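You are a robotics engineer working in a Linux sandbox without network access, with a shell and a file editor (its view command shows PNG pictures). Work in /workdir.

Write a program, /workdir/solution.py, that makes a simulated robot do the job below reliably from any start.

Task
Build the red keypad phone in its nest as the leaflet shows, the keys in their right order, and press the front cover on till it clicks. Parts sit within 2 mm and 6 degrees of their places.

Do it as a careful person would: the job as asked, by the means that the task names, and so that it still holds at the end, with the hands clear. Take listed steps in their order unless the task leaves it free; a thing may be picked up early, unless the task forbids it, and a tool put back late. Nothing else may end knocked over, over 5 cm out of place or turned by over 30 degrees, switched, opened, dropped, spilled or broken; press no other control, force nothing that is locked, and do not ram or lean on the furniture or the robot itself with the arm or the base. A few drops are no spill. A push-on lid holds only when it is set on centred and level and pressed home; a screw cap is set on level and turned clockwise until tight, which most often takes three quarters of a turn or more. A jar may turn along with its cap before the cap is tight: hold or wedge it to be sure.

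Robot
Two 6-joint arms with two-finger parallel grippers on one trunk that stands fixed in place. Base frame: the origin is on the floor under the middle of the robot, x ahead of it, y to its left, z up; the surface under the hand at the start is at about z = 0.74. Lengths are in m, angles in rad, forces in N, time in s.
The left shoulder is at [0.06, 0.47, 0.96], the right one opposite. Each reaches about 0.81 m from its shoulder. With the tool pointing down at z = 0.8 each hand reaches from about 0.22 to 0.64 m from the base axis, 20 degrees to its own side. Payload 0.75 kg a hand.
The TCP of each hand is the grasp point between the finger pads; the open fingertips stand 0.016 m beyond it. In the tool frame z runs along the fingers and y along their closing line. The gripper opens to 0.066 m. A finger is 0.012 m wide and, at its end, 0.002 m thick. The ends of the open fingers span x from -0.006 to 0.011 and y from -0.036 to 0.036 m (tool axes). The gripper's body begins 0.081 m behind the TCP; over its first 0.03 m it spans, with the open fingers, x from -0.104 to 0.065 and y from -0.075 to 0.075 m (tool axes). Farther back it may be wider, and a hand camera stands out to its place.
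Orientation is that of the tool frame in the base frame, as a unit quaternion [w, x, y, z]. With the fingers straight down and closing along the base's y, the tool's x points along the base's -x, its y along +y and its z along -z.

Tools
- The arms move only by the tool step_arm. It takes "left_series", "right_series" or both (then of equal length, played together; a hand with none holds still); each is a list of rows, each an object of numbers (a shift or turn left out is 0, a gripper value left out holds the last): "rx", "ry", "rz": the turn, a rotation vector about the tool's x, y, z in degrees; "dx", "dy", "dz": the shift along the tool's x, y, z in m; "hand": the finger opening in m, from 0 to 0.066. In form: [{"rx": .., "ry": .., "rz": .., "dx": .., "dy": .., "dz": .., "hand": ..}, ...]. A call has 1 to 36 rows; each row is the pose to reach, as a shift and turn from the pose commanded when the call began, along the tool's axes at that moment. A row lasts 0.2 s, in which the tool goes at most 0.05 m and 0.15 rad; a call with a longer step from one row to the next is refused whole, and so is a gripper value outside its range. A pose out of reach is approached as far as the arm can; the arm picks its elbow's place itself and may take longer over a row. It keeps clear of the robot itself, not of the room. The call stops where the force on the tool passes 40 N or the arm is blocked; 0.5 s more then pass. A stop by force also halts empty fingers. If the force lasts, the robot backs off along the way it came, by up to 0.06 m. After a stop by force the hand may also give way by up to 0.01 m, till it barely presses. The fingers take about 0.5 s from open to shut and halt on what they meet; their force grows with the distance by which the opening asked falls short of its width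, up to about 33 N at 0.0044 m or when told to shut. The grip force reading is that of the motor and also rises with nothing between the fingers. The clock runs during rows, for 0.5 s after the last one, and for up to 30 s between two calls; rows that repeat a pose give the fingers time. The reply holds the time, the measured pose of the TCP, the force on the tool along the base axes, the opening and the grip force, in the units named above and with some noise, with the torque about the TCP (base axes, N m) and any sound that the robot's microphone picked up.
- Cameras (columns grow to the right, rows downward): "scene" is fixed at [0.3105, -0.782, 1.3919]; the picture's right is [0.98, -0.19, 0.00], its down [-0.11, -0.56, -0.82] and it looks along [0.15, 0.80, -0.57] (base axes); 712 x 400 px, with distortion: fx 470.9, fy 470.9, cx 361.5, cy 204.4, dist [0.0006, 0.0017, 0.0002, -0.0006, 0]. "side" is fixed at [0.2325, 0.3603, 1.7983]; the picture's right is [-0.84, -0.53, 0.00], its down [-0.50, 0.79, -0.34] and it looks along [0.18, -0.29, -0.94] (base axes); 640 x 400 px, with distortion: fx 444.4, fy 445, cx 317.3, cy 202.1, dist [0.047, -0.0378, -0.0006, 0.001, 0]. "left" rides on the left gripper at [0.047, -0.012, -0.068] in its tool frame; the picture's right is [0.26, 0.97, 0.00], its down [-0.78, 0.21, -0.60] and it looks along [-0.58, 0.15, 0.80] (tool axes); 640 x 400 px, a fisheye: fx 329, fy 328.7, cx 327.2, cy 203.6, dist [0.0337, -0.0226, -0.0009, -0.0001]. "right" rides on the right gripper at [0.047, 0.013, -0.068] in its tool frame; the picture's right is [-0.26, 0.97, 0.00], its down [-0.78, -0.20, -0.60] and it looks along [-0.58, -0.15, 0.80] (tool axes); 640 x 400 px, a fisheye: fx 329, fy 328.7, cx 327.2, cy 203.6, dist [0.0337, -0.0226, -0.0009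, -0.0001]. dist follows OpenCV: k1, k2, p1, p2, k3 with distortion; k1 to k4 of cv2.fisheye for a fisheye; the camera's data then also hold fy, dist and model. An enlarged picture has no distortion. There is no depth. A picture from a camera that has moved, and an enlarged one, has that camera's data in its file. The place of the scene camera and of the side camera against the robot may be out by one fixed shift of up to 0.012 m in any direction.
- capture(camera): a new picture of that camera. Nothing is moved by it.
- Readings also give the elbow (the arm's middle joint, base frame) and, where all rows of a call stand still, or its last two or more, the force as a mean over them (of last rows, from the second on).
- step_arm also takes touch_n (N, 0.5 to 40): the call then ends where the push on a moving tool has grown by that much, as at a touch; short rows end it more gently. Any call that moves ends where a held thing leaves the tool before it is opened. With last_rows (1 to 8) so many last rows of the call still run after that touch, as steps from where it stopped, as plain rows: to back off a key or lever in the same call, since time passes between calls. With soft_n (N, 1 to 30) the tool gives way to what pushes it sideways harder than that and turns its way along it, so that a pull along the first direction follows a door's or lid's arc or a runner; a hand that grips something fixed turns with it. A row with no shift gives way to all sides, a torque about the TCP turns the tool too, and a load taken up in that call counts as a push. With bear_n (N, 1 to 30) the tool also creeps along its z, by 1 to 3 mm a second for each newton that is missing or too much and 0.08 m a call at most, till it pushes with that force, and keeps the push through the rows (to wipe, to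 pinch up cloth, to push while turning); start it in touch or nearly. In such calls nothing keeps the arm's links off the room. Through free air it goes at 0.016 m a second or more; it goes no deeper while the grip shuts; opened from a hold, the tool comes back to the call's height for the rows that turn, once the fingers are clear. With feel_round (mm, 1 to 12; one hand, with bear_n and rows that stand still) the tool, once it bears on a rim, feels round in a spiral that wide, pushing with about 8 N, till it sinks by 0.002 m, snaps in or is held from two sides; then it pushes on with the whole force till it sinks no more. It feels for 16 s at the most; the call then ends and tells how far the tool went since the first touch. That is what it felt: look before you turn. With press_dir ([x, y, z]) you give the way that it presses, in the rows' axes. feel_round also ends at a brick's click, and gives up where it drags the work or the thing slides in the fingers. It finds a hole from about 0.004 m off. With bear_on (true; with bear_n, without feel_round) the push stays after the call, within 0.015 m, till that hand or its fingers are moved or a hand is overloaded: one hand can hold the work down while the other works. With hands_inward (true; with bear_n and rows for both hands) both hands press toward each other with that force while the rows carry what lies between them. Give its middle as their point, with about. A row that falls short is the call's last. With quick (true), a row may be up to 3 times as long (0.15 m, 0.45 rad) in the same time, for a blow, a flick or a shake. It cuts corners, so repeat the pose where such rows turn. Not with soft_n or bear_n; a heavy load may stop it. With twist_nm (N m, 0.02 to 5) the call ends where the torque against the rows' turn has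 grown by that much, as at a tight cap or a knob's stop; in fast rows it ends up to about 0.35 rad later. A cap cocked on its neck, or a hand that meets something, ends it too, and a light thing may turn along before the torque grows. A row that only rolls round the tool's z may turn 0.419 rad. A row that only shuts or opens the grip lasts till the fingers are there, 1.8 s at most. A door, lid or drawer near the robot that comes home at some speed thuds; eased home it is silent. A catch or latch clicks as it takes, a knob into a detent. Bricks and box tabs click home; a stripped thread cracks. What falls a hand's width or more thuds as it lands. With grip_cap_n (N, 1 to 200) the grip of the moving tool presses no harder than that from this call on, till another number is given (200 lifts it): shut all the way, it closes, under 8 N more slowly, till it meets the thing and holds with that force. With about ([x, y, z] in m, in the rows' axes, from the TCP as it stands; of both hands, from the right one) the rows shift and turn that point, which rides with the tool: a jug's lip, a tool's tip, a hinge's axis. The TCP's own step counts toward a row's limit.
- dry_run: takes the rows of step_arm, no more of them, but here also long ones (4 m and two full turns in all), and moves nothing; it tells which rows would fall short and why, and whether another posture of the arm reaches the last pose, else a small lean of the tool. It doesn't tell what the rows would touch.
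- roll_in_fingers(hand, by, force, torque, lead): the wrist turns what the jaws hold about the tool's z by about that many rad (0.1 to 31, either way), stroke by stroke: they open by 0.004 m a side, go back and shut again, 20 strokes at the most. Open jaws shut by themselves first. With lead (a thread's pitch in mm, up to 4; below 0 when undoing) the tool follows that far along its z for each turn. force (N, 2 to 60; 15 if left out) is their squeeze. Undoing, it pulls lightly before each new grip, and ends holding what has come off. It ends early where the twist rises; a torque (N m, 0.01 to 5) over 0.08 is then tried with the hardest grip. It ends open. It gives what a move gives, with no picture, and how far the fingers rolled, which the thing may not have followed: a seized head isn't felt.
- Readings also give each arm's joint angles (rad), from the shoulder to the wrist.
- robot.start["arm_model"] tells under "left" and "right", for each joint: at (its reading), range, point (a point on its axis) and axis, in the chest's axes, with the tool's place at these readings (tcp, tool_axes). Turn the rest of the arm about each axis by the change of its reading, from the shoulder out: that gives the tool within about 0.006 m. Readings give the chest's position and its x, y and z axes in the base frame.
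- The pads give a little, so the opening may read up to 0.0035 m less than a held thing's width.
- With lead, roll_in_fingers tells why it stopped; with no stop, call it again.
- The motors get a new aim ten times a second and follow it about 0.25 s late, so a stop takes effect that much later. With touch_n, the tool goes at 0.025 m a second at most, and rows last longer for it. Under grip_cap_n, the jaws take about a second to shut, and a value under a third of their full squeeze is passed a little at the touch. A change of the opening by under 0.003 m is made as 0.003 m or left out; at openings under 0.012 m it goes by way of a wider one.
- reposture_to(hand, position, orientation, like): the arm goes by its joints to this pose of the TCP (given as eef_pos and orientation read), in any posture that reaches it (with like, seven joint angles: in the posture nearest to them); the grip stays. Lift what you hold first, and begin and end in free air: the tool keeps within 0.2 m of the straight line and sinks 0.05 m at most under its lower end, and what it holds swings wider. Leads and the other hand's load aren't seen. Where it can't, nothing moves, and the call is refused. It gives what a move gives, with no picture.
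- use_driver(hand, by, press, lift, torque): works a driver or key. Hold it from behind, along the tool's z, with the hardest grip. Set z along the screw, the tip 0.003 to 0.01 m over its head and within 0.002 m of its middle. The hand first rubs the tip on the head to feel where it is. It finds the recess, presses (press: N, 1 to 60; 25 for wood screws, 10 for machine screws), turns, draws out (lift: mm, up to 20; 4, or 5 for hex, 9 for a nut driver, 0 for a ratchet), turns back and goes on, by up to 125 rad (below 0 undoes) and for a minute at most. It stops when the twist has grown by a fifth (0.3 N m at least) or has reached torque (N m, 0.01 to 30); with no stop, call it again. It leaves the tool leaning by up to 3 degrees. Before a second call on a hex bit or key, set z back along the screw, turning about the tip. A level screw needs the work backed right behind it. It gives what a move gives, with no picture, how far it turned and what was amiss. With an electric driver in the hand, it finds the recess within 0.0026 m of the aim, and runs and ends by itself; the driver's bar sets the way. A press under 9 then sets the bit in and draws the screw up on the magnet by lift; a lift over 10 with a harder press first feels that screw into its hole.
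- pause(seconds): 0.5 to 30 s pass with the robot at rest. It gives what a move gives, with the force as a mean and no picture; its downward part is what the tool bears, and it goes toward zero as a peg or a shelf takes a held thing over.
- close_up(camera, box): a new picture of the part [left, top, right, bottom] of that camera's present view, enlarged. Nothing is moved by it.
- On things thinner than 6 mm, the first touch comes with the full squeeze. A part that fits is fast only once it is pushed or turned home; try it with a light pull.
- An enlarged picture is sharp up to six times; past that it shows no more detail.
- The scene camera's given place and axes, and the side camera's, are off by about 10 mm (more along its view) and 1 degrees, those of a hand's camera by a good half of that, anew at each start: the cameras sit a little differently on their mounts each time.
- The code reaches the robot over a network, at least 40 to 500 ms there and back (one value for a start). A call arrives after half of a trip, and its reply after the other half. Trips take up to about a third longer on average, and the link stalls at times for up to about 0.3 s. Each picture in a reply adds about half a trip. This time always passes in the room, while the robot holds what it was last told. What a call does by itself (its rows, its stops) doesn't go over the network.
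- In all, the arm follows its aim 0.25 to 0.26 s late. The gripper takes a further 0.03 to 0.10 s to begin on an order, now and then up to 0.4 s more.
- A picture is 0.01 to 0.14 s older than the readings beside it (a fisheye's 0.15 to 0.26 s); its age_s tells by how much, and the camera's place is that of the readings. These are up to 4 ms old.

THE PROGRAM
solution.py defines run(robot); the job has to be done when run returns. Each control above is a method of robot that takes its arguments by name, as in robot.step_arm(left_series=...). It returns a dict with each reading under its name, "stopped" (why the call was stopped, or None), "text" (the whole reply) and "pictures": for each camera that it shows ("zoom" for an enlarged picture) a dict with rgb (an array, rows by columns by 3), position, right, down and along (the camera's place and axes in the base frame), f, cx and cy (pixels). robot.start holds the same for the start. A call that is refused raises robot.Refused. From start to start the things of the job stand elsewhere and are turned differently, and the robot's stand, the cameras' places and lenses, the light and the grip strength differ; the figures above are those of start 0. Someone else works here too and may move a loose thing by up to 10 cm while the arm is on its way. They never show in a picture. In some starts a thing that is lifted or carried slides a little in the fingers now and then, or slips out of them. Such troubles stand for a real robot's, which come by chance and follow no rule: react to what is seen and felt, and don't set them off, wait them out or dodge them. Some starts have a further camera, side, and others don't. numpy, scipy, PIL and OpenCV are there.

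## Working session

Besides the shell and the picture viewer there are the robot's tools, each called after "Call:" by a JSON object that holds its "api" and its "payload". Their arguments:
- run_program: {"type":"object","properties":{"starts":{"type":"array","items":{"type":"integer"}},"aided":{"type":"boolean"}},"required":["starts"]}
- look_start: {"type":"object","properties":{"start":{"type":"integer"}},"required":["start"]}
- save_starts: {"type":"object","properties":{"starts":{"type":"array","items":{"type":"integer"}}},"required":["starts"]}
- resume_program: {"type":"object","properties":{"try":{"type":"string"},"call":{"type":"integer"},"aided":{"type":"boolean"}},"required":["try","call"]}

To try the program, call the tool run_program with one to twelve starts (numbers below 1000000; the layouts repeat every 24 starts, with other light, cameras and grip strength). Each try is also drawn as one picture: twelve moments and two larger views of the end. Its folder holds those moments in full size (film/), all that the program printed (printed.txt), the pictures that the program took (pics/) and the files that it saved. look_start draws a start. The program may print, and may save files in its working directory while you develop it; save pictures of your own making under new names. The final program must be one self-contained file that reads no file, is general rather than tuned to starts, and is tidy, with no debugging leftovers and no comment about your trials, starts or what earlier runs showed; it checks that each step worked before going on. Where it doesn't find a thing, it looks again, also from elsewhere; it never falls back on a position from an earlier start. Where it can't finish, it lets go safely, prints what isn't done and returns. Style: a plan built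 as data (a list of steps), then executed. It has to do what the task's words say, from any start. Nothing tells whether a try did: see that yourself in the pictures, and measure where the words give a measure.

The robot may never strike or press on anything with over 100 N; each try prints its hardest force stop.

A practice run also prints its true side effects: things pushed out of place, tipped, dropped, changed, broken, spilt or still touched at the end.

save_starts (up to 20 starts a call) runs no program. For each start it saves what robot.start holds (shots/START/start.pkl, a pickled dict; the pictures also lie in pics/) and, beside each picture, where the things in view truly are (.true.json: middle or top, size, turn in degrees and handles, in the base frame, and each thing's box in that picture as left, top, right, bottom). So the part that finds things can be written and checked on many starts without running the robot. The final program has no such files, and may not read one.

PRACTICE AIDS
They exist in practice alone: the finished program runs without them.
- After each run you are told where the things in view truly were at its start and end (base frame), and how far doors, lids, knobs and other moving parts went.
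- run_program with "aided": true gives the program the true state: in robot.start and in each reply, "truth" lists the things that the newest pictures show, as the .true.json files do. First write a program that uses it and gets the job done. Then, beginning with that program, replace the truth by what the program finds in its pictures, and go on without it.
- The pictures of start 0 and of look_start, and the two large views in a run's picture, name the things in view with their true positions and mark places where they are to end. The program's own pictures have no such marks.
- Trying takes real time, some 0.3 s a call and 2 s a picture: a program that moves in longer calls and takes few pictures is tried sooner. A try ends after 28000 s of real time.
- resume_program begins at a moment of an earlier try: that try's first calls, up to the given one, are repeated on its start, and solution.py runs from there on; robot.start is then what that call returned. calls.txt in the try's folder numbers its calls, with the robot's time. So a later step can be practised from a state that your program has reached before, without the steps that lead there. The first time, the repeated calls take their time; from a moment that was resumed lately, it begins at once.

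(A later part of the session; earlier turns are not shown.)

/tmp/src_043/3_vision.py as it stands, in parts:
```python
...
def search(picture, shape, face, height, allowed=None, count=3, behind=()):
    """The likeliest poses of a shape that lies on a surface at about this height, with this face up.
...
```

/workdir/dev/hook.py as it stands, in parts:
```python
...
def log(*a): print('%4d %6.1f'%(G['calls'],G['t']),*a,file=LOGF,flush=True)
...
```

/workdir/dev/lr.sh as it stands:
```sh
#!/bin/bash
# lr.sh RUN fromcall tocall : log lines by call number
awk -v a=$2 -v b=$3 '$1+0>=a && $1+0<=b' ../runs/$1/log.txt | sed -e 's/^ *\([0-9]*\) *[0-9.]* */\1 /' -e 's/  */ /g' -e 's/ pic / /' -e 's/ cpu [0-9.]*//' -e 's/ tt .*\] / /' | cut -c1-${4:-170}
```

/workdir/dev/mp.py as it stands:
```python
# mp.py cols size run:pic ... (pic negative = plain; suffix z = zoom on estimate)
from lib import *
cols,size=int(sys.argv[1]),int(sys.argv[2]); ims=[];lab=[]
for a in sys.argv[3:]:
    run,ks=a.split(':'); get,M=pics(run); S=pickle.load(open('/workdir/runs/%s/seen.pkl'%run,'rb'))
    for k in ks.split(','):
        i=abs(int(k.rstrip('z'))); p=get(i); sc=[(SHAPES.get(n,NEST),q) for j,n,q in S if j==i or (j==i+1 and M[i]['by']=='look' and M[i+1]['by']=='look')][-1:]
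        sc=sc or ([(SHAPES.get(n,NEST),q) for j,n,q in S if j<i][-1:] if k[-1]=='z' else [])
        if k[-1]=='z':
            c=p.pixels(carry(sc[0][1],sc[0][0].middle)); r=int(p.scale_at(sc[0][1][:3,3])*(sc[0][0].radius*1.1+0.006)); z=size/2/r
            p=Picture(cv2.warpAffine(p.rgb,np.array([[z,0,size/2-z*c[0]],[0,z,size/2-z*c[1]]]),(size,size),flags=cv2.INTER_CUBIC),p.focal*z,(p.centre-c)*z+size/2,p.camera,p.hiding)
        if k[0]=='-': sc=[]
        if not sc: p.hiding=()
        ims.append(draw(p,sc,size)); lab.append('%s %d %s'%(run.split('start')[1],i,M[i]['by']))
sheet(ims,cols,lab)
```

```bash
cd /workdir/dev; for r in 040_start36 040_start37 040_start38 040_start39 040_start46; do awk '/===== 1 motor/{on=1} /===== 2/{on=0} on' ../runs/$r/log.txt | grep -v settle | head -9 | sed -e 's/  */ /g' | cut -c1-175; echo; done
```

```text
 184 325.5 ===== 1 motor (resume at call 184)
 190 338.3 inspect motor True pic 52 [495.0 276.4 751.2|y-90.2 t1.2] 0.55 cpu 3.9 None
 190 338.3 plan l>seat c5.0 w10 o20 lean40 tip[1.4 0.8 4.5] tool tilt 40 [572.9 5.6 751.2|y-90.6 t0.1] cpu 2.1
 190 338.3 > pick
 193 347.9 see pic 53 [495.2 276.5 751.1|y-90.4 t1.1] 0.84 d (-0.05 0.22 -0.15|-0.1 -0.1 -0.2) 
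 196 352.8 grip 0.0 -> 8.7 F 19.7
 199 356.2 see pic 54 [495.0 275.8 781.5|y-90.4 t0.9] 0.79 d (0.40 0.10 0.08|-0.0 0.1 0.0) 
 199 356.2 as held l>seat c1.4 w10 o66 lean40 tip[1.5 1. 4.9] tool tilt 40 [572.9 5.6 751.2|y-90.6 t0.1] room 2.1
 199 356.2 > put_in_seat

 184 360.8 ===== 1 motor (resume at call 184)
 190 372.8 inspect motor True pic 54 [491.4 332.7 748.0|y-89.5 t0.6] 0.65 cpu 0.8 None
 190 372.8 plan l>seat c3.3 w10 o20 lean30 tip[1. 0.6 3.8] tool tilt 30 [570.8 62.4 749.5|y-90.0 t0.1] cpu 2.1
 190 372.8 > pick
 193 381.0 see pic 55 [490.8 332.4 748.0|y-89.5 t1.2] 0.93 d (0.31 -0.54 -0.04|-0.6 -0.2 0.0) 
 200 390.5 grip 0.0 -> 8.7 F 16.9
 203 393.6 see pic 56 [491.0 331.3 778.8|y-89.7 t1.3] 0.80 d (0.83 0.17 0.05|-0.0 0.2 0.0) 
 203 393.6 as held l>seat c0.6 w10 o66 lean31 tip[0.7 0.7 4.7] tool tilt 31 [570.8 62.4 749.5|y-90.0 t0.1] room 2.6
 203 393.6 > put_in_seat

 198 337.3 ===== 1 motor (resume at call 198)
 204 349.1 inspect motor True pic 57 [487.6 286.3 751.2|y-89.5 t0.8] 0.59 cpu 2.7 None
 204 349.1 plan l>seat c4.5 w10 o20 lean35 tip[1.3 0.7 4.2] tool tilt 35 [569.1 16.9 753.0|y-89.8 t0.1] cpu 2.1
 204 349.1 > pick
 207 358.0 see pic 58 [487.5 286.5 751.0|y-89.5 t0.4] 0.91 d (-0.17 -0.09 -0.19|0.0 -0.4 0.0) 
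 214 365.8 grip 0.0 -> 8.6 F 20.8
 217 368.5 see pic 59 [487.0 287.4 779.5|y-89.6 t0.5] 0.80 d (-0.13 -0.28 -0.03|0.1 -0.0 -0.0) 
 217 368.5 as held l>seat c1.2 w9 o66 lean35 tip[1.5 1.1 4.9] tool tilt 35 [569.1 16.9 753.0|y-89.8 t0.1] room 2.5
 217 368.5 > put_in_seat

 170 301.5 ===== 1 motor (resume at call 170)
 176 311.7 inspect motor True pic 50 [487.8 282.2 751.9|y-89.1 t0.7] 0.54 cpu 2.2 None
 176 311.7 plan l>seat c4.8 w10 o20 lean35 tip[1.3 0.7 4.2] tool tilt 35 [565.1 12.3 753.8|y-90.0 t0.0] cpu 2.0
 176 311.7 > pick
 179 322.2 see pic 51 [487.7 282.2 751.8|y-89.3 t0.7] 0.89 d (0.04 -0.16 -0.12|-0.2 -0.2 -0.2) 
 184 328.6 grip 0.0 -> 8.7 F 20.5
 187 331.2 see pic 52 [489.2 283.2 779.3|y-89.4 t0.3] 0.84 d (1.18 0.34 0.14|-0.2 0.3 -0.0) 
 187 331.2 as held l>seat c1.8 w10 o66 lean35 tip[0.3 0.5 3.9] tool tilt 35 [565.1 12.3 753.8|y-90.0 t0.0] room 1.5
 187 331.2 > put_in_seat

 184 317.2 ===== 1 motor (resume at call 184)
 190 330.3 inspect motor True pic 51 [485.3 285.3 750.1|y-89.6 t7.1] 0.53 cpu 9.5 None
 190 330.3 plan l>seat c6.6 w10 o20 lean40 tip[2. 0.5 5.2] tool tilt 40 [565.2 14.9 752.0|y-89.7 t0.1] cpu 2.6
 190 330.3 > pick
 193 345.8 see pic 52 [485.0 285.1 750.0|y-89.6 t6.7] 0.87 d (0.17 -0.24 -0.09|-0.2 -0.4 -0.0) 
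 197 351.4 grip 0.0 -> 8.6 F 21.3
 200 354.4 see pic 53 [483.3 286.0 779.4|y-89.6 t6.7] 0.79 d (-0.04 -0.12 0.02|0.0 -0.0 0.0) 
 200 354.4 as held l>seat c2.5 w9 o66 lean40 tip[1. 0.4 4.4] tool tilt 40 [565.2 14.9 752.0|y-89.7 t0.1] room 1.5
 200 354.4 > put_in_seat
```

Call:
{"api": "run_program", "payload": {"starts": [0,1,2,3,4,5,6,7,8,9,10,11], "aided": true}}

```text
start 0: the program ran to its end; ended at 847 s after 612 calls; force stops 0; side effects: none; picture: runs/044_start0/film.png
truly, at the start (base frame, m): red back shell middle [0.371, 0.086, 0.746], turned 10.0 degrees; white battery middle [0.564, 0.243, 0.743], turned -117.0 degrees; ringer speaker middle [0.49, 0.282, 0.753], turned -90.0 degrees; keypad board middle [0.591, 0.426, 0.748], turned -82.0 degrees; small display middle [0.632, -0.037, 0.753], turned -75.0 degrees; earpiece middle [0.49, 0.382, 0.753], turned -90.0 degrees; key frame middle [0.439, -0.035, 0.741], turned -70.0 degrees; call key row middle [0.611, -0.109, 0.752], turned -104.0 degrees; key row one to three middle [0.407, -0.105, 0.743], turned -115.0 degrees; key row four to six middle [0.652, -0.168, 0.743], turned -87.0 degrees; key row seven to nine middle [0.467, -0.126, 0.754], turned -92.0 degrees; star key row middle [0.493, -0.11, 0.752], turned -86.0 degrees; red front cover middle [0.631, -0.313, 0.744], turned -146.0 degrees
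truly, at the end (base frame, m): red back shell middle [0.371, 0.086, 0.746], turned 10.0 degrees; white battery middle [0.564, 0.243, 0.743], turned -117.0 degrees; ringer speaker middle [0.49, 0.282, 0.753], turned -90.0 degrees; vibration motor middle [0.381, -0.028, 0.742], turned -121.0 degrees; keypad board middle [0.591, 0.426, 0.748], turned -82.0 degrees; small display middle [0.632, -0.037, 0.753], turned -75.0 degrees; earpiece middle [0.49, 0.382, 0.753], turned -90.0 degrees; key frame middle [0.439, -0.035, 0.741], turned -70.0 degrees; call key row middle [0.611, -0.109, 0.752], turned -104.0 degrees; key row one to three middle [0.407, -0.105, 0.743], turned -115.0 degrees; key row four to six middle [0.652, -0.168, 0.743], turned -87.0 degrees; key row seven to nine middle [0.467, -0.126, 0.754], turned -92.0 degrees; star key row middle [0.493, -0.11, 0.752], turned -86.0 degrees; red front cover middle [0.631, -0.313, 0.744], turned -146.0 degrees; stubby screwdriver middle [0.33, -0.758, 0.756], turned -86.0 degrees; leaflet middle [0.792, 0.123, 0.873], turned -85.0 degrees

start 1: the program ran to its end; ended at 803 s after 613 calls; force stops 0; side effects: none; picture: runs/044_start1/film.png
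truly, at the start (base frame, m): red back shell middle [0.552, 0.138, 0.746], turned -89.0 degrees; white battery middle [0.663, 0.219, 0.743], turned -66.0 degrees; ringer speaker middle [0.49, 0.232, 0.753], turned -90.0 degrees; vibration motor middle [0.49, 0.282, 0.753], turned -90.0 degrees; keypad board middle [0.601, 0.345, 0.752], turned -84.0 degrees; small display middle [0.662, -0.083, 0.749], turned -66.0 degrees; earpiece middle [0.49, 0.333, 0.753], turned -90.0 degrees; key frame middle [0.522, -0.08, 0.752], turned -102.0 degrees; call key row middle [0.59, -0.11, 0.743], turned -110.0 degrees; key row one to three middle [0.397, -0.059, 0.743], turned -123.0 degrees; key row four to six middle [0.61, -0.217, 0.743], turned -67.0 degrees; key row seven to nine middle [0.443, -0.147, 0.743], turned -126.0 degrees; star key row middle [0.565, -0.197, 0.751], turned -79.0 degrees; red front cover middle [0.651, -0.357, 0.744], turned -111.0 degrees
truly, at the end (base frame, m): red back shell middle [0.552, 0.138, 0.746], turned -89.0 degrees; white battery middle [0.663, 0.219, 0.743], turned -66.0 degrees; ringer speaker middle [0.49, 0.232, 0.753], turned -90.0 degrees; vibration motor middle [0.303, 0.065, 0.742], turned 32.0 degrees; keypad board middle [0.601, 0.345, 0.752], turned -84.0 degrees; small display middle [0.662, -0.083, 0.749], turned -66.0 degrees; key frame middle [0.522, -0.08, 0.752], turned -102.0 degrees; call key row middle [0.59, -0.11, 0.743], turned -110.0 degrees; key row one to three middle [0.397, -0.059, 0.743], turned -123.0 degrees; key row four to six middle [0.61, -0.217, 0.743], turned -67.0 degrees; key row seven to nine middle [0.443, -0.147, 0.743], turned -126.0 degrees; star key row middle [0.565, -0.197,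 0.751], turned -79.0 degrees; red front cover middle [0.651, -0.357, 0.744], turned -111.0 degrees; stubby screwdriver middle [0.33, -0.807, 0.756], turned -86.0 degrees

start 2: the program ran to its end; ended at 799 s after 434 calls; force stops 0; side effects: none; picture: runs/044_start2/film.png
truly, at the start (base frame, m): red back shell middle [0.353, 0.219, 0.746], turned -13.0 degrees; white battery middle [0.547, 0.154, 0.743], turned -126.0 degrees; ringer speaker middle [0.49, 0.232, 0.753], turned -90.0 degrees; vibration motor middle [0.49, 0.282, 0.753], turned -90.0 degrees; keypad board middle [0.697, 0.319, 0.747], turned -83.0 degrees; small display middle [0.627, -0.07, 0.751], turned -91.0 degrees; earpiece middle [0.491, 0.337, 0.753], turned -88.0 degrees; key frame middle [0.537, -0.108, 0.75], turned -92.0 degrees; call key row middle [0.701, -0.149, 0.743], turned -89.0 degrees; key row one to three middle [0.393, -0.069, 0.743], turned -121.0 degrees; key row four to six middle [0.557, -0.252, 0.743], turned -108.0 degrees; key row seven to nine middle [0.672, -0.1, 0.743], turned -81.0 degrees; star key row middle [0.416, -0.169, 0.743], turned -80.0 degrees; red front cover middle [0.632, -0.3, 0.744], turned 166.0 degrees
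truly, at the end (base frame, m): red back shell middle [0.353, 0.219, 0.746], turned -13.0 degrees; white battery middle [0.547, 0.154, 0.743], turned -126.0 degrees; ringer speaker middle [0.49, 0.232, 0.753], turned -90.0 degrees; vibration motor middle [0.509, 0.282, 0.745], turned -75.0 degrees; keypad board middle [0.697, 0.319, 0.747], turned -83.0 degrees; small display middle [0.627, -0.07, 0.751], turned -91.0 degrees; earpiece middle [0.491, 0.337, 0.753], turned -88.0 degrees; key frame middle [0.537, -0.108, 0.75], turned -92.0 degrees; call key row middle [0.701, -0.149, 0.743], turned -89.0 degrees; key row one to three middle [0.393, -0.069, 0.743], turned -121.0 degrees; key row four to six middle [0.557, -0.252, 0.743], turned -108.0 degrees; key row seven to nine middle [0.672, -0.1, 0.743], turned -81.0 degrees; star key row middle [0.416, -0.169, 0.743], turned -80.0 degrees; red front cover middle [0.632, -0.3, 0.744], turned 166.0 degrees; leaflet middle [0.818, 0.046, 0.873], turned -90.0 degrees

start 3: the program ran to its end; ended at 843 s after 503 calls; force stops 0; side effects: none; picture: runs/044_start3/film.png
truly, at the start (base frame, m): red back shell middle [0.388, 0.155, 0.746], turned 104.0 degrees; white battery middle [0.651, 0.26, 0.743], turned -79.0 degrees; ringer speaker middle [0.49, 0.232, 0.753], turned -90.0 degrees; vibration motor middle [0.49, 0.282, 0.753], turned -90.0 degrees; keypad board middle [0.661, 0.346, 0.75], turned -113.0 degrees; small display middle [0.616, -0.112, 0.749], turned -99.0 degrees; earpiece middle [0.49, 0.333, 0.753], turned -90.0 degrees; key frame middle [0.487, -0.098, 0.75], turned -70.0 degrees; call key row middle [0.581, -0.234, 0.743], turned -82.0 degrees; key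 row one to three middle [0.379, -0.082, 0.743], turned -121.0 degrees; key row four to six middle [0.614, -0.212, 0.743], turned -85.0 degrees; key row seven to nine middle [0.573, -0.159, 0.752], turned -85.0 degrees; star key row middle [0.44, -0.168, 0.743], turned -84.0 degrees; red front cover middle [0.713, -0.339, 0.744], turned -139.0 degrees
truly, at the end (base frame, m): red back shell middle [0.388, 0.155, 0.746], turned 104.0 degrees; white battery middle [0.651, 0.26, 0.743], turned -79.0 degrees; ringer speaker middle [0.49, 0.232, 0.753], turned -90.0 degrees; vibration motor middle [0.34, 0.031, 0.742], turned -30.0 degrees; keypad board middle [0.661, 0.346, 0.75], turned -113.0 degrees; small display middle [0.616, -0.112, 0.749], turned -99.0 degrees; earpiece middle [0.49, 0.333, 0.753], turned -90.0 degrees; key frame middle [0.487, -0.098, 0.75], turned -70.0 degrees; call key row middle [0.581, -0.234, 0.743], turned -82.0 degrees; key row one to three middle [0.379, -0.082, 0.743], turned -121.0 degrees; key row four to six middle [0.614, -0.212, 0.743], turned -85.0 degrees; key row seven to nine middle [0.573, -0.159, 0.752], turned -85.0 degrees; star key row middle [0.44, -0.168, 0.743], turned -84.0 degrees; red front cover middle [0.713, -0.339, 0.744], turned -139.0 degrees; stubby screwdriver middle [0.33, -0.807, 0.756], turned -86.0 degrees; jaw screw middle [0.42, -0.795, 0.755], turned -90.0 degrees

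start 4: the program ran to its end; ended at 816 s after 549 calls; force stops 0; side effects: none; picture: runs/044_start4/film.png
truly, at the start (base frame, m): red back shell middle [0.597, 0.196, 0.746], turned 12.0 degrees; white battery middle [0.577, 0.325, 0.748], turned -101.0 degrees; ringer speaker middle [0.49, 0.282, 0.753], turned -90.0 degrees; keypad board middle [0.664, 0.41, 0.749], turned -72.0 degrees; small display middle [0.609, -0.034, 0.748], turned -90.0 degrees; key frame middle [0.472, -0.02, 0.747], turned -83.0 degrees; call key row middle [0.576, -0.186, 0.743], turned -63.0 degrees; key row one to three middle [0.403, -0.035, 0.743], turned -104.0 degrees; key row four to six middle [0.682, -0.133, 0.743], turned -102.0 degrees; key row seven to nine middle [0.604, -0.11, 0.752], turned -100.0 degrees; star key row middle [0.441, -0.15, 0.743], turned -117.0 degrees; red front cover middle [0.461, -0.256, 0.744], turned 50.0 degrees; jaw screw middle [0.42, -0.745, 0.755], turned -90.0 degrees; stubby screwdriver middle [0.33, -0.757, 0.756], turned -86.0 degrees; jaw screw middle [0.42, -0.781, 0.755], turned -90.0 degrees; blue holder jaw middle [0.525, -0.768, 0.748], turned 180.0 degrees
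truly, at the end (base frame, m): red back shell middle [0.597, 0.196, 0.746], turned 12.0 degrees; white battery middle [0.577, 0.325, 0.748], turned -101.0 degrees; ringer speaker middle [0.49, 0.282, 0.753], turned -90.0 degrees; vibration motor middle [0.362, 0.022, 0.742], turned -179.0 degrees; keypad board middle [0.664, 0.41, 0.749], turned -72.0 degrees; small display middle [0.609, -0.034, 0.748], turned -90.0 degrees; key frame middle [0.472, -0.02, 0.747], turned -83.0 degrees; call key row middle [0.576, -0.186, 0.743], turned -63.0 degrees; key row one to three middle [0.403, -0.035, 0.743], turned -104.0 degrees; key row four to six middle [0.682, -0.133, 0.743], turned -102.0 degrees; key row seven to nine middle [0.604, -0.11, 0.752], turned -100.0 degrees; star key row middle [0.441, -0.15, 0.743], turned -117.0 degrees; red front cover middle [0.461, -0.256, 0.744], turned 50.0 degrees; stubby screwdriver middle [0.33, -0.757, 0.756], turned -86.0 degrees; leaflet middle [0.789, 0.13, 0.873], turned -85.0 degrees

start 5: the program ran to its end; ended at 837 s after 499 calls; force stops 0; side effects: none; picture: runs/044_start5/film.png
truly, at the start (base frame, m): red back shell middle [0.287, 0.192, 0.746], turned -33.0 degrees; white battery middle [0.631, 0.298, 0.743], turned -107.0 degrees; ringer speaker middle [0.49, 0.332, 0.753], turned -90.0 degrees; keypad board middle [0.614, 0.475, 0.749], turned -123.0 degrees; small display middle [0.61, 0.023, 0.748], turned -71.0 degrees; key frame middle [0.409, 0.033, 0.741], turned -121.0 degrees; call key row middle [0.593, -0.076, 0.754], turned -90.0 degrees; key row one to three middle [0.482, -0.072, 0.754], turned -89.0 degrees; key row four to six middle [0.67, -0.09, 0.744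], turned -115.0 degrees; key row seven to nine middle [0.562, -0.063, 0.753], turned -91.0 degrees; star key row middle [0.436, -0.085, 0.743], turned -104.0 degrees; red front cover middle [0.599, -0.201, 0.744], turned -38.0 degrees; jaw screw middle [0.42, -0.695, 0.755], turned -90.0 degrees; stubby screwdriver middle [0.33, -0.708, 0.756], turned -86.0 degrees; jaw screw middle [0.42, -0.731, 0.755], turned -90.0 degrees; blue holder jaw middle [0.525, -0.718, 0.748], turned 180.0 degrees
truly, at the end (base frame, m): red back shell middle [0.287, 0.192, 0.746], turned -33.0 degrees; white battery middle [0.631, 0.298, 0.743], turned -107.0 degrees; ringer speaker middle [0.49, 0.332, 0.753], turned -90.0 degrees; vibration motor middle [0.359, 0.063, 0.742], turned 32.0 degrees; keypad board middle [0.614, 0.475, 0.749], turned -123.0 degrees; small display middle [0.61, 0.023, 0.748], turned -71.0 degrees; key frame middle [0.368, -0.007, 0.741], turned -124.0 degrees; call key row middle [0.593, -0.076, 0.754], turned -90.0 degrees; key row one to three middle [0.482, -0.072, 0.754], turned -89.0 degrees; key row four to six middle [0.67, -0.09, 0.744], turned -115.0 degrees; key row seven to nine middle [0.562, -0.063, 0.753], turned -91.0 degrees; star key row middle [0.436, -0.085, 0.743], turned -104.0 degrees; red front cover middle [0.599, -0.201, 0.744], turned -38.0 degrees; stubby screwdriver middle [0.33, -0.708, 0.756], turned -86.0 degrees; jaw screw middle [0.42, -0.695, 0.755], turned -90.0 degrees; jaw screw middle [0.42, -0.731, 0.755], turned -90.0 degrees

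start 6: the program ran to its end; ended at 856 s after 491 calls; force stops 0; side effects: none; picture: runs/044_start6/film.png
truly, at the start (base frame, m): red back shell middle [0.409, 0.143, 0.746], turned -20.0 degrees; white battery middle [0.55, 0.185, 0.743], turned -120.0 degrees; ringer speaker middle [0.49, 0.232, 0.753], turned -90.0 degrees; vibration motor middle [0.49, 0.282, 0.753], turned -90.0 degrees; keypad board middle [0.594, 0.387, 0.747], turned -120.0 degrees; small display middle [0.638, -0.1, 0.753], turned -91.0 degrees; earpiece middle [0.49, 0.333, 0.753], turned -90.0 degrees; key frame middle [0.567, -0.069, 0.751], turned -91.0 degrees; call key row middle [0.614, -0.162, 0.753], turned -90.0 degrees; key row one to three middle [0.464, -0.067, 0.743], turned -120.0 degrees; key row four to six middle [0.709, -0.18, 0.743], turned -125.0 degrees; key row seven to nine middle [0.464, -0.132, 0.743], turned -125.0 degrees; star key row middle [0.409, -0.118, 0.743], turned -91.0 degrees; red front cover middle [0.629, -0.352, 0.744], turned 1.0 degrees
truly, at the end (base frame, m): red back shell middle [0.409, 0.143, 0.746], turned -20.0 degrees; white battery middle [0.55, 0.185, 0.743], turned -120.0 degrees; ringer speaker middle [0.49, 0.232, 0.753], turned -90.0 degrees; vibration motor middle [0.517, 0.296, 0.742], turned -48.0 degrees; keypad board middle [0.594, 0.387, 0.747], turned -120.0 degrees; small display middle [0.638, -0.1, 0.753], turned -91.0 degrees; earpiece middle [0.49, 0.333, 0.753], turned -90.0 degrees; key frame middle [0.567, -0.069, 0.751], turned -91.0 degrees; call key row middle [0.614, -0.162, 0.753], turned -90.0 degrees; key row one to three middle [0.464, -0.067, 0.743], turned -120.0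 degrees; key row four to six middle [0.709, -0.18, 0.743], turned -125.0 degrees; key row seven to nine middle [0.464, -0.132, 0.743], turned -125.0 degrees; star key row middle [0.409, -0.118, 0.743], turned -91.0 degrees; red front cover middle [0.629, -0.352, 0.744], turned 1.0 degrees; leaflet middle [0.797, 0.073, 0.873], turned -86.0 degrees; stubby screwdriver middle [0.33, -0.807, 0.756], turned -86.0 degrees

start 7: the program ran to its end; ended at 817 s after 415 calls; force stops 0; side effects: none; picture: runs/044_start7/film.png
truly, at the start (base frame, m): red back shell middle [0.358, 0.077, 0.746], turned -57.0 degrees; white battery middle [0.566, 0.136, 0.743], turned -94.0 degrees; ringer speaker middle [0.491, 0.228, 0.753], turned -90.0 degrees; vibration motor middle [0.49, 0.282, 0.753], turned -90.0 degrees; keypad board middle [0.589, 0.305, 0.749], turned -96.0 degrees; small display middle [0.629, -0.1, 0.753], turned -101.0 degrees; earpiece middle [0.49, 0.332, 0.753], turned -90.0 degrees; key frame middle [0.484, -0.086, 0.748], turned -96.0 degrees; call key row middle [0.606, -0.21, 0.745], turned -90.0 degrees; key row one to three middle [0.421, -0.113, 0.743], turned -77.0 degrees; key row four to six middle [0.684, -0.125, 0.743], turned -111.0 degrees; key row seven to nine middle [0.474, -0.212, 0.743], turned -95.0 degrees; star key row middle [0.515, -0.182, 0.754], turned -87.0 degrees; red front cover middle [0.732, -0.258, 0.744], turned 59.0 degrees
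truly, at the end (base frame, m): red back shell middle [0.358, 0.077, 0.746], turned -57.0 degrees; white battery middle [0.566, 0.136, 0.743], turned -94.0 degrees; ringer speaker middle [0.491, 0.228, 0.753], turned -90.0 degrees; vibration motor middle [0.392, 0.023, 0.742], turned 140.0 degrees; keypad board middle [0.589, 0.305, 0.749], turned -96.0 degrees; small display middle [0.629, -0.1, 0.753], turned -101.0 degrees; earpiece middle [0.49, 0.332, 0.753], turned -90.0 degrees; key frame middle [0.484, -0.086, 0.748], turned -96.0 degrees; call key row middle [0.606, -0.21, 0.745], turned -90.0 degrees; key row one to three middle [0.421, -0.113, 0.743], turned -77.0 degrees; key row four to six middle [0.684, -0.125, 0.743], turned -111.0 degrees; key row seven to nine middle [0.474, -0.212, 0.743], turned -95.0 degrees; star key row middle [0.515, -0.182, 0.754], turned -87.0 degrees; red front cover middle [0.732, -0.258, 0.744], turned 59.0 degrees; stubby screwdriver middle [0.33, -0.808, 0.756], turned -86.0 degrees; leaflet middle [0.805, 0.128, 0.873], turned -94.0 degrees

start 8: the program ran to its end; ended at 777 s after 505 calls; force stops 0; side effects: none; picture: runs/044_start8/film.png
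truly, at the start (base frame, m): red back shell middle [0.376, 0.142, 0.746], turned -131.0 degrees; white battery middle [0.661, 0.171, 0.743], turned -126.0 degrees; ringer speaker middle [0.49, 0.232, 0.753], turned -90.0 degrees; vibration motor middle [0.49, 0.282, 0.753], turned -90.0 degrees; keypad board middle [0.668, 0.329, 0.749], turned -79.0 degrees; small display middle [0.631, -0.112, 0.749], turned -56.0 degrees; earpiece middle [0.488, 0.341, 0.75], turned -90.0 degrees; key frame middle [0.52, -0.085, 0.752], turned -100.0 degrees; call key row middle [0.566, -0.236, 0.743], turned -99.0 degrees; key row one to three middle [0.455, -0.067, 0.743], turned -101.0 degrees; key row four to six middle [0.608, -0.241, 0.743], turned -94.0 degrees; key row seven to nine middle [0.661, -0.182, 0.754], turned -84.0 degrees; star key row middle [0.421, -0.091, 0.743], turned -74.0 degrees; red front cover middle [0.718, -0.288, 0.744], turned 82.0 degrees; jaw screw middle [0.42, -0.795, 0.755], turned -90.0 degrees; stubby screwdriver middle [0.33, -0.808, 0.756], turned -86.0 degrees
truly, at the end (base frame, m): red back shell middle [0.376, 0.142, 0.746], turned -131.0 degrees; white battery middle [0.661, 0.171, 0.743], turned -126.0 degrees; ringer speaker middle [0.491, 0.232, 0.753], turned -90.0 degrees; vibration motor middle [0.342, 0.02, 0.742], turned -33.0 degrees; keypad board middle [0.668, 0.329, 0.749], turned -79.0 degrees; small display middle [0.631, -0.112, 0.749], turned -56.0 degrees; earpiece middle [0.488, 0.341, 0.75], turned -90.0 degrees; key frame middle [0.52, -0.085, 0.752], turned -100.0 degrees; call key row middle [0.566, -0.236, 0.743], turned -99.0 degrees; key row one to three middle [0.455, -0.067, 0.743], turned -101.0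 degrees; key row four to six middle [0.608, -0.241, 0.743], turned -94.0 degrees; key row seven to nine middle [0.661, -0.182, 0.754], turned -84.0 degrees; star key row middle [0.421, -0.091, 0.743], turned -74.0 degrees; red front cover middle [0.718, -0.288, 0.744], turned 82.0 degrees; stubby screwdriver middle [0.33, -0.808, 0.756], turned -86.0 degrees

start 9: the program ran to its end; ended at 650 s after 379 calls; force stops 0; side effects: none; picture: runs/044_start9/film.png
truly, at the start (base frame, m): red back shell middle [0.328, 0.03, 0.746], turned 7.0 degrees; white battery middle [0.502, 0.157, 0.743], turned -89.0 degrees; ringer speaker middle [0.49, 0.232, 0.753], turned -90.0 degrees; vibration motor middle [0.49, 0.282, 0.753], turned -90.0 degrees; keypad board middle [0.572, 0.385, 0.747], turned -60.0 degrees; small display middle [0.658, -0.075, 0.749], turned -111.0 degrees; earpiece middle [0.49, 0.332, 0.753], turned -90.0 degrees; key frame middle [0.42, -0.07, 0.741], turned -66.0 degrees; call key row middle [0.599, -0.143, 0.743], turned -83.0 degrees; key row one to three middle [0.38, -0.174, 0.743], turned -104.0 degrees; key row four to six middle [0.68, -0.195, 0.743], turned -97.0 degrees; key row seven to nine middle [0.634, -0.198, 0.751], turned -97.0 degrees; star key row middle [0.554, -0.157, 0.751], turned -88.0 degrees; red front cover middle [0.699, -0.296, 0.744], turned -61.0 degrees
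truly, at the end (base frame, m): red back shell middle [0.328, 0.03, 0.746], turned 7.0 degrees; white battery middle [0.502, 0.157, 0.743], turned -89.0 degrees; ringer speaker middle [0.49, 0.232, 0.753], turned -90.0 degrees; keypad board middle [0.572, 0.385, 0.747], turned -60.0 degrees; small display middle [0.658, -0.075, 0.749], turned -111.0 degrees; key frame middle [0.42, -0.07, 0.741], turned -66.0 degrees; call key row middle [0.599, -0.143, 0.743], turned -83.0 degrees; key row one to three middle [0.38, -0.174, 0.743], turned -104.0 degrees; key row four to six middle [0.68, -0.195, 0.743], turned -97.0 degrees; key row seven to nine middle [0.634, -0.198, 0.751], turned -97.0 degrees; star key row middle [0.554, -0.157, 0.751], turned -88.0 degrees; red front cover middle [0.699, -0.296, 0.744], turned -61.0 degrees; leaflet middle [0.803, 0.097, 0.873], turned -91.0 degrees

start 10: the program ran to its end; ended at 749 s after 365 calls; force stops 0; side effects: none; picture: runs/044_start10/film.png
truly, at the start (base frame, m): red back shell middle [0.403, 0.154, 0.746], turned -47.0 degrees; white battery middle [0.624, 0.134, 0.743], turned -87.0 degrees; ringer speaker middle [0.49, 0.232, 0.753], turned -90.0 degrees; vibration motor middle [0.49, 0.282, 0.753], turned -90.0 degrees; keypad board middle [0.625, 0.304, 0.749], turned -99.0 degrees; small display middle [0.607, -0.081, 0.748], turned -75.0 degrees; earpiece middle [0.489, 0.351, 0.744], turned 90.0 degrees; key frame middle [0.417, -0.07, 0.741], turned -113.0 degrees; call key row middle [0.602, -0.161, 0.752], turned -90.0 degrees; key row one to three middle [0.383, -0.166, 0.743], turned -87.0 degrees; key row four to six middle [0.668, -0.123, 0.743], turned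 -88.0 degrees; key row seven to nine middle [0.481, -0.154, 0.75], turned -93.0 degrees; star key row middle [0.445, -0.184, 0.743], turned -70.0 degrees; red front cover middle [0.658, -0.274, 0.744], turned -72.0 degrees
truly, at the end (base frame, m): red back shell middle [0.403, 0.154, 0.746], turned -47.0 degrees; white battery middle [0.624, 0.134, 0.743], turned -87.0 degrees; ringer speaker middle [0.49, 0.232, 0.753], turned -90.0 degrees; vibration motor middle [0.487, 0.309, 0.745], turned 91.0 degrees; keypad board middle [0.625, 0.304, 0.749], turned -99.0 degrees; small display middle [0.607, -0.081, 0.748], turned -75.0 degrees; key frame middle [0.417, -0.07, 0.741], turned -113.0 degrees; call key row middle [0.602, -0.161, 0.752], turned -90.0 degrees; key row one to three middle [0.325, -0.148, 0.743], turned -84.0 degrees; key row four to six middle [0.668, -0.123, 0.743], turned -88.0 degrees; key row seven to nine middle [0.481, -0.154, 0.75], turned -93.0 degrees; star key row middle [0.445, -0.184, 0.743], turned -70.0 degrees; red front cover middle [0.658, -0.274, 0.744], turned -72.0 degrees; leaflet middle [0.797, 0.037, 0.873], turned -92.0 degrees

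start 11: the program ran to its end; ended at 828 s after 425 calls; force stops 0; side effects: none; picture: runs/044_start11/film.png
truly, at the start (base frame, m): red back shell middle [0.575, 0.204, 0.746], turned -87.0 degrees; white battery middle [0.623, 0.28, 0.749], turned -91.0 degrees; ringer speaker middle [0.49, 0.282, 0.753], turned -90.0 degrees; vibration motor middle [0.49, 0.332, 0.753], turned -90.0 degrees; keypad board middle [0.583, 0.359, 0.75], turned -79.0 degrees; small display middle [0.619, -0.039, 0.751], turned -81.0 degrees; earpiece middle [0.49, 0.383, 0.753], turned -90.0 degrees; key frame middle [0.491, -0.031, 0.75], turned -106.0 degrees; call key row middle [0.6, -0.181, 0.743], turned -88.0 degrees; key row one to three middle [0.384, -0.094, 0.743], turned -113.0 degrees; key row four to six middle [0.554, -0.197, 0.743], turned -107.0 degrees; key row seven to nine middle [0.606, -0.106, 0.751], turned -89.0 degrees; star key row middle [0.426, -0.066, 0.743], turned -85.0 degrees; red front cover middle [0.52, -0.321, 0.744], turned -115.0 degrees
truly, at the end (base frame, m): red back shell middle [0.575, 0.204, 0.746], turned -87.0 degrees; white battery middle [0.623, 0.28, 0.749], turned -91.0 degrees; ringer speaker middle [0.49, 0.282, 0.753], turned -90.0 degrees; keypad board middle [0.583, 0.359, 0.75], turned -79.0 degrees; small display middle [0.619, -0.039, 0.751], turned -81.0 degrees; earpiece middle [0.49, 0.383, 0.753], turned -90.0 degrees; key frame middle [0.491, -0.031, 0.75], turned -106.0 degrees; call key row middle [0.6, -0.181, 0.743], turned -88.0 degrees; key row one to three middle [0.384, -0.094, 0.743], turned -113.0 degrees; key row four to six middle [0.554, -0.197, 0.743], turned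 -107.0 degrees; key row seven to nine middle [0.606, -0.106, 0.751], turned -89.0 degrees; star key row middle [0.426, -0.066, 0.743], turned -85.0 degrees; red front cover middle [0.52, -0.321, 0.744], turned -115.0 degrees; leaflet middle [0.769, 0.057, 0.873], turned -91.0 degrees
```

```bash
cd /workdir/dev; cat > k1.py <<'E'
import glob,re,sys,numpy as np
R=[]
for f in sorted(glob.glob('../runs/%s*/log.txt'%sys.argv[1])):
    for l in open(f):
        if 'KICK' in l:
            m=re.search(r'KICK (\S+) (\d+) F (\S+) open (\S+) lean (\S+) ov (\S+) drop (\S+) along (\S+) across (\S+) scores (\S+) (\S+)',l)
            T=re.findall(r'T\[(\S+) (\S+) (\S+)\|y(\S+) t(\S+)\]',l)
            T=np.array(T,float) if len(T)==2 else np.full((2,5),np.nan)
            R.append([m.group(1)=='True']+[float(x) for x in m.groups()[1:]]+[np.hypot(*(T[1,:2]-T[0,:2])),T[0,4],T[1,4],int(f.split('start')[1].split('/')[0]),int(l.split()[0])])
R=np.array(R); np.set_printoptions(precision=2,suppress=True,linewidth=200)
print('new cap F open lean ov drop along across s0 s1 truemove t0 t1')
for n in (0,1):
    for F in (14,7,4):
        r=R[(R[:,0]==n)&(R[:,1]==F)]
        if len(r): print(n,F,len(r),'mean',np.nanmean(r[:,2:13],0),'rms',np.sqrt((r[:,7:9]**2).mean(0)),'max %.1f'%np.hypot(r[:,7],r[:,8]).max())
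print(R[(np.hypot(R[:,7],R[:,8])>2.2)|(R[:,13]>5)|(R[:,12]>9)])
E
python k1.py 044; grep -E 'TROUBLE|RESULT|Traceback' ../runs/044*/log.txt | cut -c9-140
```

```text
new cap F open lean ov drop along across s0 s1 truemove t0 t1
0 14 15 mean [16.67  8.73 28.33  1.35  2.51  0.05  0.    0.92  0.91  0.36  0.93] rms [0.42 0.22] max 1.4
0 7 17 mean [ 8.72  9.06 28.35  1.13  2.39  0.1   0.    0.91  0.82  1.36  0.71] rms [0.34 0.39] max 1.2
0 4 12 mean [12.61  8.89 30.42  1.29  2.33  0.3  -0.05  0.89  0.77  4.2   1.42] rms [0.75 0.85] max 2.4
1 14 20 mean [18.12  8.66 28.9   2.16  2.47 -0.15  0.    0.83  0.83  1.85  0.5 ] rms [0.33 0.61] max 2.2
1 7 19 mean [ 9.06  9.05 29.26  2.1   2.65  0.06  0.04  0.79  0.78  1.19  0.79] rms [0.69 0.47] max 2.7
1 4 19 mean [11.86  8.91 32.16  2.16  2.28  0.2  -0.03  0.9   0.91  0.29  0.74] rms [0.72 0.32] max 2.6
[[  0.     4.    17.8    8.7   35.     1.2    2.     2.32  -0.06   0.84   0.08  22.02   1.   180.    10.   206.  ]
 [  1.     7.     8.6    9.    20.     2.4    3.     2.58  -0.71   0.49   0.06  14.56   1.    92.    11.   277.  ]
 [  0.     7.    12.7    9.    31.     1.1    2.6   -0.24   0.82   0.83   0.1   16.     1.    92.     2.   263.  ]
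 [  1.     4.    11.5    8.8   40.     1.8    2.4    2.6    0.15   0.87   0.9    2.24   1.     0.     6.   180.  ]
 [  0.     4.    11.5    9.    30.     1.3    3.1    1.06  -2.14   0.92   0.1   23.02   2.     0.     6.   202.  ]
 [  0.     7.     8.7    8.8   30.     2.5    2.3    0.97  -0.62   0.82   0.12   6.08   0.    92.     7.   234.  ]
 [  1.    14.    20.3    8.6   40.     1.4    2.4   -0.35   1.28   0.84   0.06  32.65   1.    28.     8.   289.  ]]
044_start1/log.txt: 257  399.8   TROUBLE in pick Trouble the fingers have missed the motor pic 63
044_start1/log.txt: 395  563.3   TROUBLE in pick Trouble the fingers have missed the motor pic 86
044_start1/log.txt: 488  662.4   TROUBLE in pick Stopped the left arm stopped: stopped in row 4 (left hand): the held thing left the
044_start1/log.txt: 581  766.9   TROUBLE in pick Trouble the fingers have missed the motor pic 116
044_start10/log.txt: 153  321.6   TROUBLE in sight Lost the motor is not where it was pic 46
044_start10/log.txt: 365  748.4   TROUBLE in survey Trouble the table has been searched in vain pic 106
044_start10/log.txt: 365  748.4 RESULT the table has been searched in vain
044_start11/log.txt: 156  297.2   TROUBLE in sight Lost the motor is not where it was pic 47
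044_start11/log.txt: 425  827.1   TROUBLE in survey Trouble the table has been searched in vain pic 117
044_start11/log.txt: 425  827.1 RESULT the table has been searched in vain
044_start2/log.txt: 164  305.7   TROUBLE in sight Lost the motor is not where it was pic 50
044_start2/log.txt: 297  511.5   TROUBLE in sight Lost the motor is not where it was pic 78
044_start2/log.txt: 434  798.8   TROUBLE in survey Trouble the table has been searched in vain pic 121
044_start2/log.txt: 434  798.8 RESULT the table has been searched in vain
044_start5/log.txt: 182  387.3   TROUBLE in pick Stopped the left arm stopped: stopped in row 5 (left hand): the held thing left the
044_start5/log.txt: 336  606.3   TROUBLE in pick Stopped the left arm stopped: stopped in row 4 (left hand): the held thing left the
044_start5/log.txt: 388  680.3   TROUBLE in pick Stopped the left arm stopped: stopped in row 4 (left hand): the held thing left the
044_start6/log.txt: 153  348.2   TROUBLE in sight Lost the motor is not where it was pic 46
044_start6/log.txt: 268  533.9   TROUBLE in pick Stopped the left arm stopped: stopped in row 4 (left hand): the held thing left the
044_start7/log.txt: 150  321.8   TROUBLE in sight Lost the motor is not where it was pic 45
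044_start8/log.txt: 149  277.2   TROUBLE in sight Lost the motor is not where it was pic 45
044_start8/log.txt: 404  636.5   TROUBLE in measure_hold Lost the motor is not in the fingers pic 92
044_start8/log.txt: 422  670.0   TROUBLE in pick Trouble the fingers have missed the motor pic 95
044_start9/log.txt: 150  281.0   TROUBLE in sight Lost the motor is not where it was pic 46
044_start9/log.txt: 379  649.6   TROUBLE in survey Trouble the table has been searched in vain pic 105
044_start9/log.txt: 379  649.6 RESULT the table has been searched in vain
```

```bash
cd /workdir/dev; for a in "10 206" "11 277" "2 263" "6 202" "7 234" "8 289"; do set -- $a; echo "== $1"; ./lr.sh 044_start$1 $(($2-16)) $2 220 | grep -v settle | grep -v '> '; awk -v a=$(($2-4)) -v b=$2 '$1+0>=a && $1+0<=b' ../runs/044_start$1/calls.log | sed -e 's/aim.*tip/tip/' ; done
```

```text
== 10
190 see 53 [493.8 283.6 752.1|y-89.5 t0.3] 0.89 d (0.06 -0.20 -0.15|-0.2 -0.2 0.0) T[488 285 751|y-87 t0]
197 see 54 [493.2 285.3 780.2|y-89.2 t0.2] 0.81 d (-0.00 -0.21 -0.03|0.0 0.0 0.0) T[488 287 779|y-87 t0]
197 as held l>seat c2.3 w10 o66 lean35 tip[2.6 1.7 6. ] tool tilt 35 [573.6 11.5 753.3|y-90.3 t0.1] room 1.7
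203 see 55 [493.4 285.9 754.2|y-89.4 t0.2] 0.84 d (0.00 0.00 -0.00|0.0 0.0 0.0) T[488 287 753|y-87 t1]
206 KICK False 4 F 17.8 open 8.7 lean 35 ov 1.2 drop 2.0 along 2.32 across -0.06 scores 0.84 0.08 56 left T[488 287 753|y-87 t1] T[487 309 743|y91 t180]
 204  390.5 l grip     n2 tip [495.6, 283.2, 760.4] F [1.9, -0.9, 2.4]
== 11
264 see 69 [490.5 333.6 778.4|y-90.9 t3.2] 0.47 d (-0.03 -0.16 0.03|0.0 0.0 -0.0) T[494 333 781|y-90 t0]
264 as held l>seat c2.5 w10 o66 lean20 tip[2.8 1.8 3.8] tool tilt 23 [566.0 62.9 750.0|y-89.7 t4.5] room 1.9
274 see 70 [491.2 333.8 751.2|y-91.0 t3.5] 0.49 d (-0.00 -0.00 0.00|0.0 0.0 0.0) T[495 333 754|y-90 t1]
277 KICK True 7 F 8.6 open 9.0 lean 20 ov 2.4 drop 3.0 along 2.58 across -0.71 scores 0.49 0.06 71 left T[495 333 754|y-90 t1] T[509 337 740|y-83 t92]
 275  490.4 l grip     n2 tip [493.7, 330.3, 754.9] F [-0.6, -0.2, 1.6]
== 2
255 see 66 [484.9 285.6 779.2|y-89.6 t1.5] 0.78 d (1.55 0.32 -0.21|-1.0 0.7 -0.0) T[492 282 780|y-88 t0]
255 as held l>seat c3.3 w10 o66 lean31 tip[0.4 0.8 4.3] tool tilt 34 [565.4 17.4 753.1|y-89.2 t4.6] room 1.1
260 see 67 [485.8 285.3 754.0|y-89.5 t1.3] 0.83 d (0.00 0.00 0.00|0.0 0.0 0.0) T[493 282 754|y-88 t1]
263 KICK False 7 F 12.7 open 9.0 lean 31 ov 1.1 drop 2.6 along -0.24 across 0.82 scores 0.83 0.10 68 left T[493 282 754|y-88 t1] T[509 282 738|y-75 t92]
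 261  423.0 l grip     n2 tip [486.9, 284.7, 758.2] F [-5.7, 1.8, 3.5]
== 6
186 see 53 [492.6 284.4 750.5|y-88.3 t0.7] 0.94 d (-0.06 -0.18 -0.07|-0.2 -0.2 0.0) T[494 282 751|y-94 t0]
194 see 54 [492.6 284.4 780.3|y-88.6 t0.5] 0.86 d (0.17 -0.12 0.03|0.0 0.0 -0.0) T[493 282 781|y-86 t2]
194 as held l>seat c2.6 w10 o66 lean30 tip[2.2 1.5 5.3] tool tilt 33 [569.7 16.2 752.6|y-89.6 t4.6] room 2.4
199 see 55 [494.6 284.6 753.6|y-88.5 t0.4] 0.92 d (-0.00 -0.00 0.00|0.0 0.0 0.0) T[495 282 755|y-86 t2]
202 KICK False 4 F 11.5 open 9.0 lean 30 ov 1.3 drop 3.1 along 1.06 across -2.14 scores 0.92 0.10 56 left T[495 282 755|y-86 t2] T[518 283 740|y-43 t0]
 200  432.4 l grip     n2 tip [496.7, 281.6, 758.3] F [-3.6, 1.0, 3.5]
== 7
223 see 57 [485.4 286.6 780.1|y-89.1 t0.4] 0.83 d (0.25 -0.01 -0.01|0.0 0.1 -0.0) T[486 282 781|y-92 t0]
223 as held l>seat c5.3 w10 o66 lean30 tip[0.7 0.6 3. ] tool tilt 35 [572.7 17.8 752.5|y-89.3 t8.4] room 0.4
231 see 58 [485.8 286.9 752.9|y-89.3 t0.3] 0.82 d (0.00 0.00 0.00|0.0 0.0 0.0) T[486 282 753|y-92 t0]
234 KICK False 7 F 8.7 open 8.8 lean 30 ov 2.5 drop 2.3 along 0.97 across -0.62 scores 0.82 0.12 59 left T[486 282 753|y-92 t0] T[480 281 742|y-89 t92]
 232  441.9 l grip     n2 tip [486.7, 285.7, 756.4] F [3.5, -0.9, -2.3]
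== 8
275 see 68 [494.3 287.3 751.2|y-90.6 t0.2] 0.89 d (-0.05 0.02 -0.15|-0.2 -0.2 0.0) T[490 285 751|y-88 t0]
281 see 69 [493.8 286.7 780.2|y-90.8 t0.2] 0.81 d (1.17 0.33 0.45|-0.1 0.1 0.1) T[489 284 781|y-88 t0]
281 as held l>seat c3.0 w9 o66 lean40 tip[1.6 1.3 5.3] tool tilt 40 [574.6 15.2 753.1|y-89.9 t0.1] room 0.7
286 see 70 [495.2 286.7 753.7|y-90.8 t0.3] 0.84 d (-0.00 -0.00 -0.00|0.0 0.0 0.0) T[491 285 754|y-88 t1]
289 KICK True 14 F 20.3 open 8.6 lean 40 ov 1.4 drop 2.4 along -0.35 across 1.28 scores 0.84 0.06 71 left T[491 285 754|y-88 t1] T[476 256 739|y-125 t28]
 287  449.0 l grip     n2 tip [496.4, 285.1, 759.0] F [-1.6, -0.4, 3.6]
```

```bash
cd /workdir/dev; export OMP_NUM_THREADS=1 OPENBLAS_NUM_THREADS=1; awk '$1+0>=457 && $1+0<=471' ../runs/043_start60/calls.log | sed -e 's/aim.*r-a/r-a/' ; awk '$1+0>=455 && $1+0<=470' ../runs/043_start52/calls.log | sed -e 's/aim.*r-a/r-a/' | head -0;  ./lr.sh 043_start52 435 466 200 | grep -v '> '; python mp.py 3 420 043_start60:94z,-95z,-96z
```

```text
 458  899.5 r follow   n2 r-a [0.06, 2.87, -0.2, 0.18, 0.56, -0.16] tip [571.3, 5.8, 760.2] F [12.1, 11.3, -4.5]
 459  900.8 r settle   n1 r-a [-0.09, 2.51, 0.6, 0.24, 0.46, -0.04] tip [572.1, 5.7, 761.7] F [-3.1, -1.8, -2.6]
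 460  901.9 r settle   n1 r-a [-0.15, 0.25, 0.53, 0.14, 0.05, 0.14] tip [574.7, 7.9, 764.2] F [1.9, 1.3, 2.3]
 461  903.1 r settle   n1 r-a [-0.12, 0.82, 0.23, -0.02, -0.22, 0.24] tip [573.7, 6.6, 761.3] F [3.6, 3.9, -0.4]
 462  904.2 r settle   n1 r-a [-0.15, 0.64, 0.31, 0.09, 0.33, 0.1] tip [571.4, 5.9, 759.8] F [-8.5, -8.0, 3.6]
 463  905.6 r settle   n1 r-a [-0.1, 0.32, 0.84, 0.57, 0.21, -0.46] tip [571.9, 6.5, 758.3] F [-10.8, -8.5, 4.4]
 466  909.2 r settle   n1 r-a [0.14, 3.35, -0.57, -0.17, 0.27, 0.45] tip [572.4, 6.4, 757.9] F [12.6, 12.2, -5.5]
 467  910.3 r settle   n1 r-a [0.12, 3.29, -0.49, -0.15, 0.26, 0.41] tip [572.4, 6.2, 758.1] F [12.7, 11.1, -5.0]
 468  911.7 r grip     n2 r-a [0.12, 3.2, -0.4, -0.32, 0.29, 0.43] tip [572.4, 5.8, 758.3] F [4.7, 4.4, -4.1]
 469  913.3 r follow   n3 r-a [-0.06, 3.67, -0.06, -0.14, 0.62, 0.05] tip [573.3, 6.0, 761.3] F [-1.6, -2.1, -4.8]
 470  915.2 r follow   n5 r-a [0.02, 3.14, 0.42, 0.71, -0.48, -0.78] tip [571.1, 5.6, 787.9] F [10.0, 8.7, -5.1]
 471  920.4 r go       n21 r-a [0.31, 1.66, -0.45, 0.13, -0.5, 0.28] tip [278.9, -521.1, 995.1] F [7.1, -1.4, 2.3]
436 ===== 1 motor (
442 inspect motor True 93 [351.5 19.9 739.9|y179.3 t1.4] 0.84 T[354 14 740|y178 t0]
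442 plan l>seat c4.8 w10 o20 lean30 tip[0.3 0.3 3. ] tool tilt 30 [566.1 70.0 750.6|y-89.5 t0.2]
445 see 94 [351.5 20.1 739.8|y179.4 t1.4] 0.97 d (0.01 -0.27 -0.08|0.1 -0.1 0.0) T[354 14 740|y178 t0]
447 settle n 1 miss [-0.3 0.6 0.4 0. 0.1 -0. ]
449 land short 0.8 miss [-0.9 0.8 -0.8 -0.3 -0.2 0.1] q [52.6 71.2]
453 see 95 [350.7 20.7 767.7|y179.2 t1.1] 0.95 d (0.55 0.51 0.00|-0.1 0.1 -0.0) T[353 14 767|y180 t0]
453 as held l>seat c2.1 w9 o66 lean30 tip[0.2 0.2 3.7] tool tilt 30 [566.1 70.0 750.6|y-89.5 t0.2] room 1.3
454 !! step_arm stopped in row 25 (left hand): the held thing left the tool; the commanded pose is now the measured one {'stopped in row 25 (left hand)': 'the held thing left the tool; the commanded p
454 TROUBLE in put_in_seat Stopped the left arm stopped: stopped in row 25 (left hand): the held thing left the tool; the commanded pose is now the measured one 95
456 RELEASE soft True off (1.33 0.60 1.25|0.1 -0.2 0.1) open 0.0
459 ===== 1 motor (
466 inspect motor True 97 [585.3 87.0 755.2|y-89.1 t175.0] 0.52 off (-16.85 19.30 4.58|-175.0 -0.8 -1.9) ps 0.70 0.68 T[588 80 752|y-15 t180]
466 plan l>far side c41.3 w10 o20 lean-35 tip[ 0. -1.5 0.8] tool tilt 40 [347.9 18.8 745.8|y120.0 t105.0]
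```

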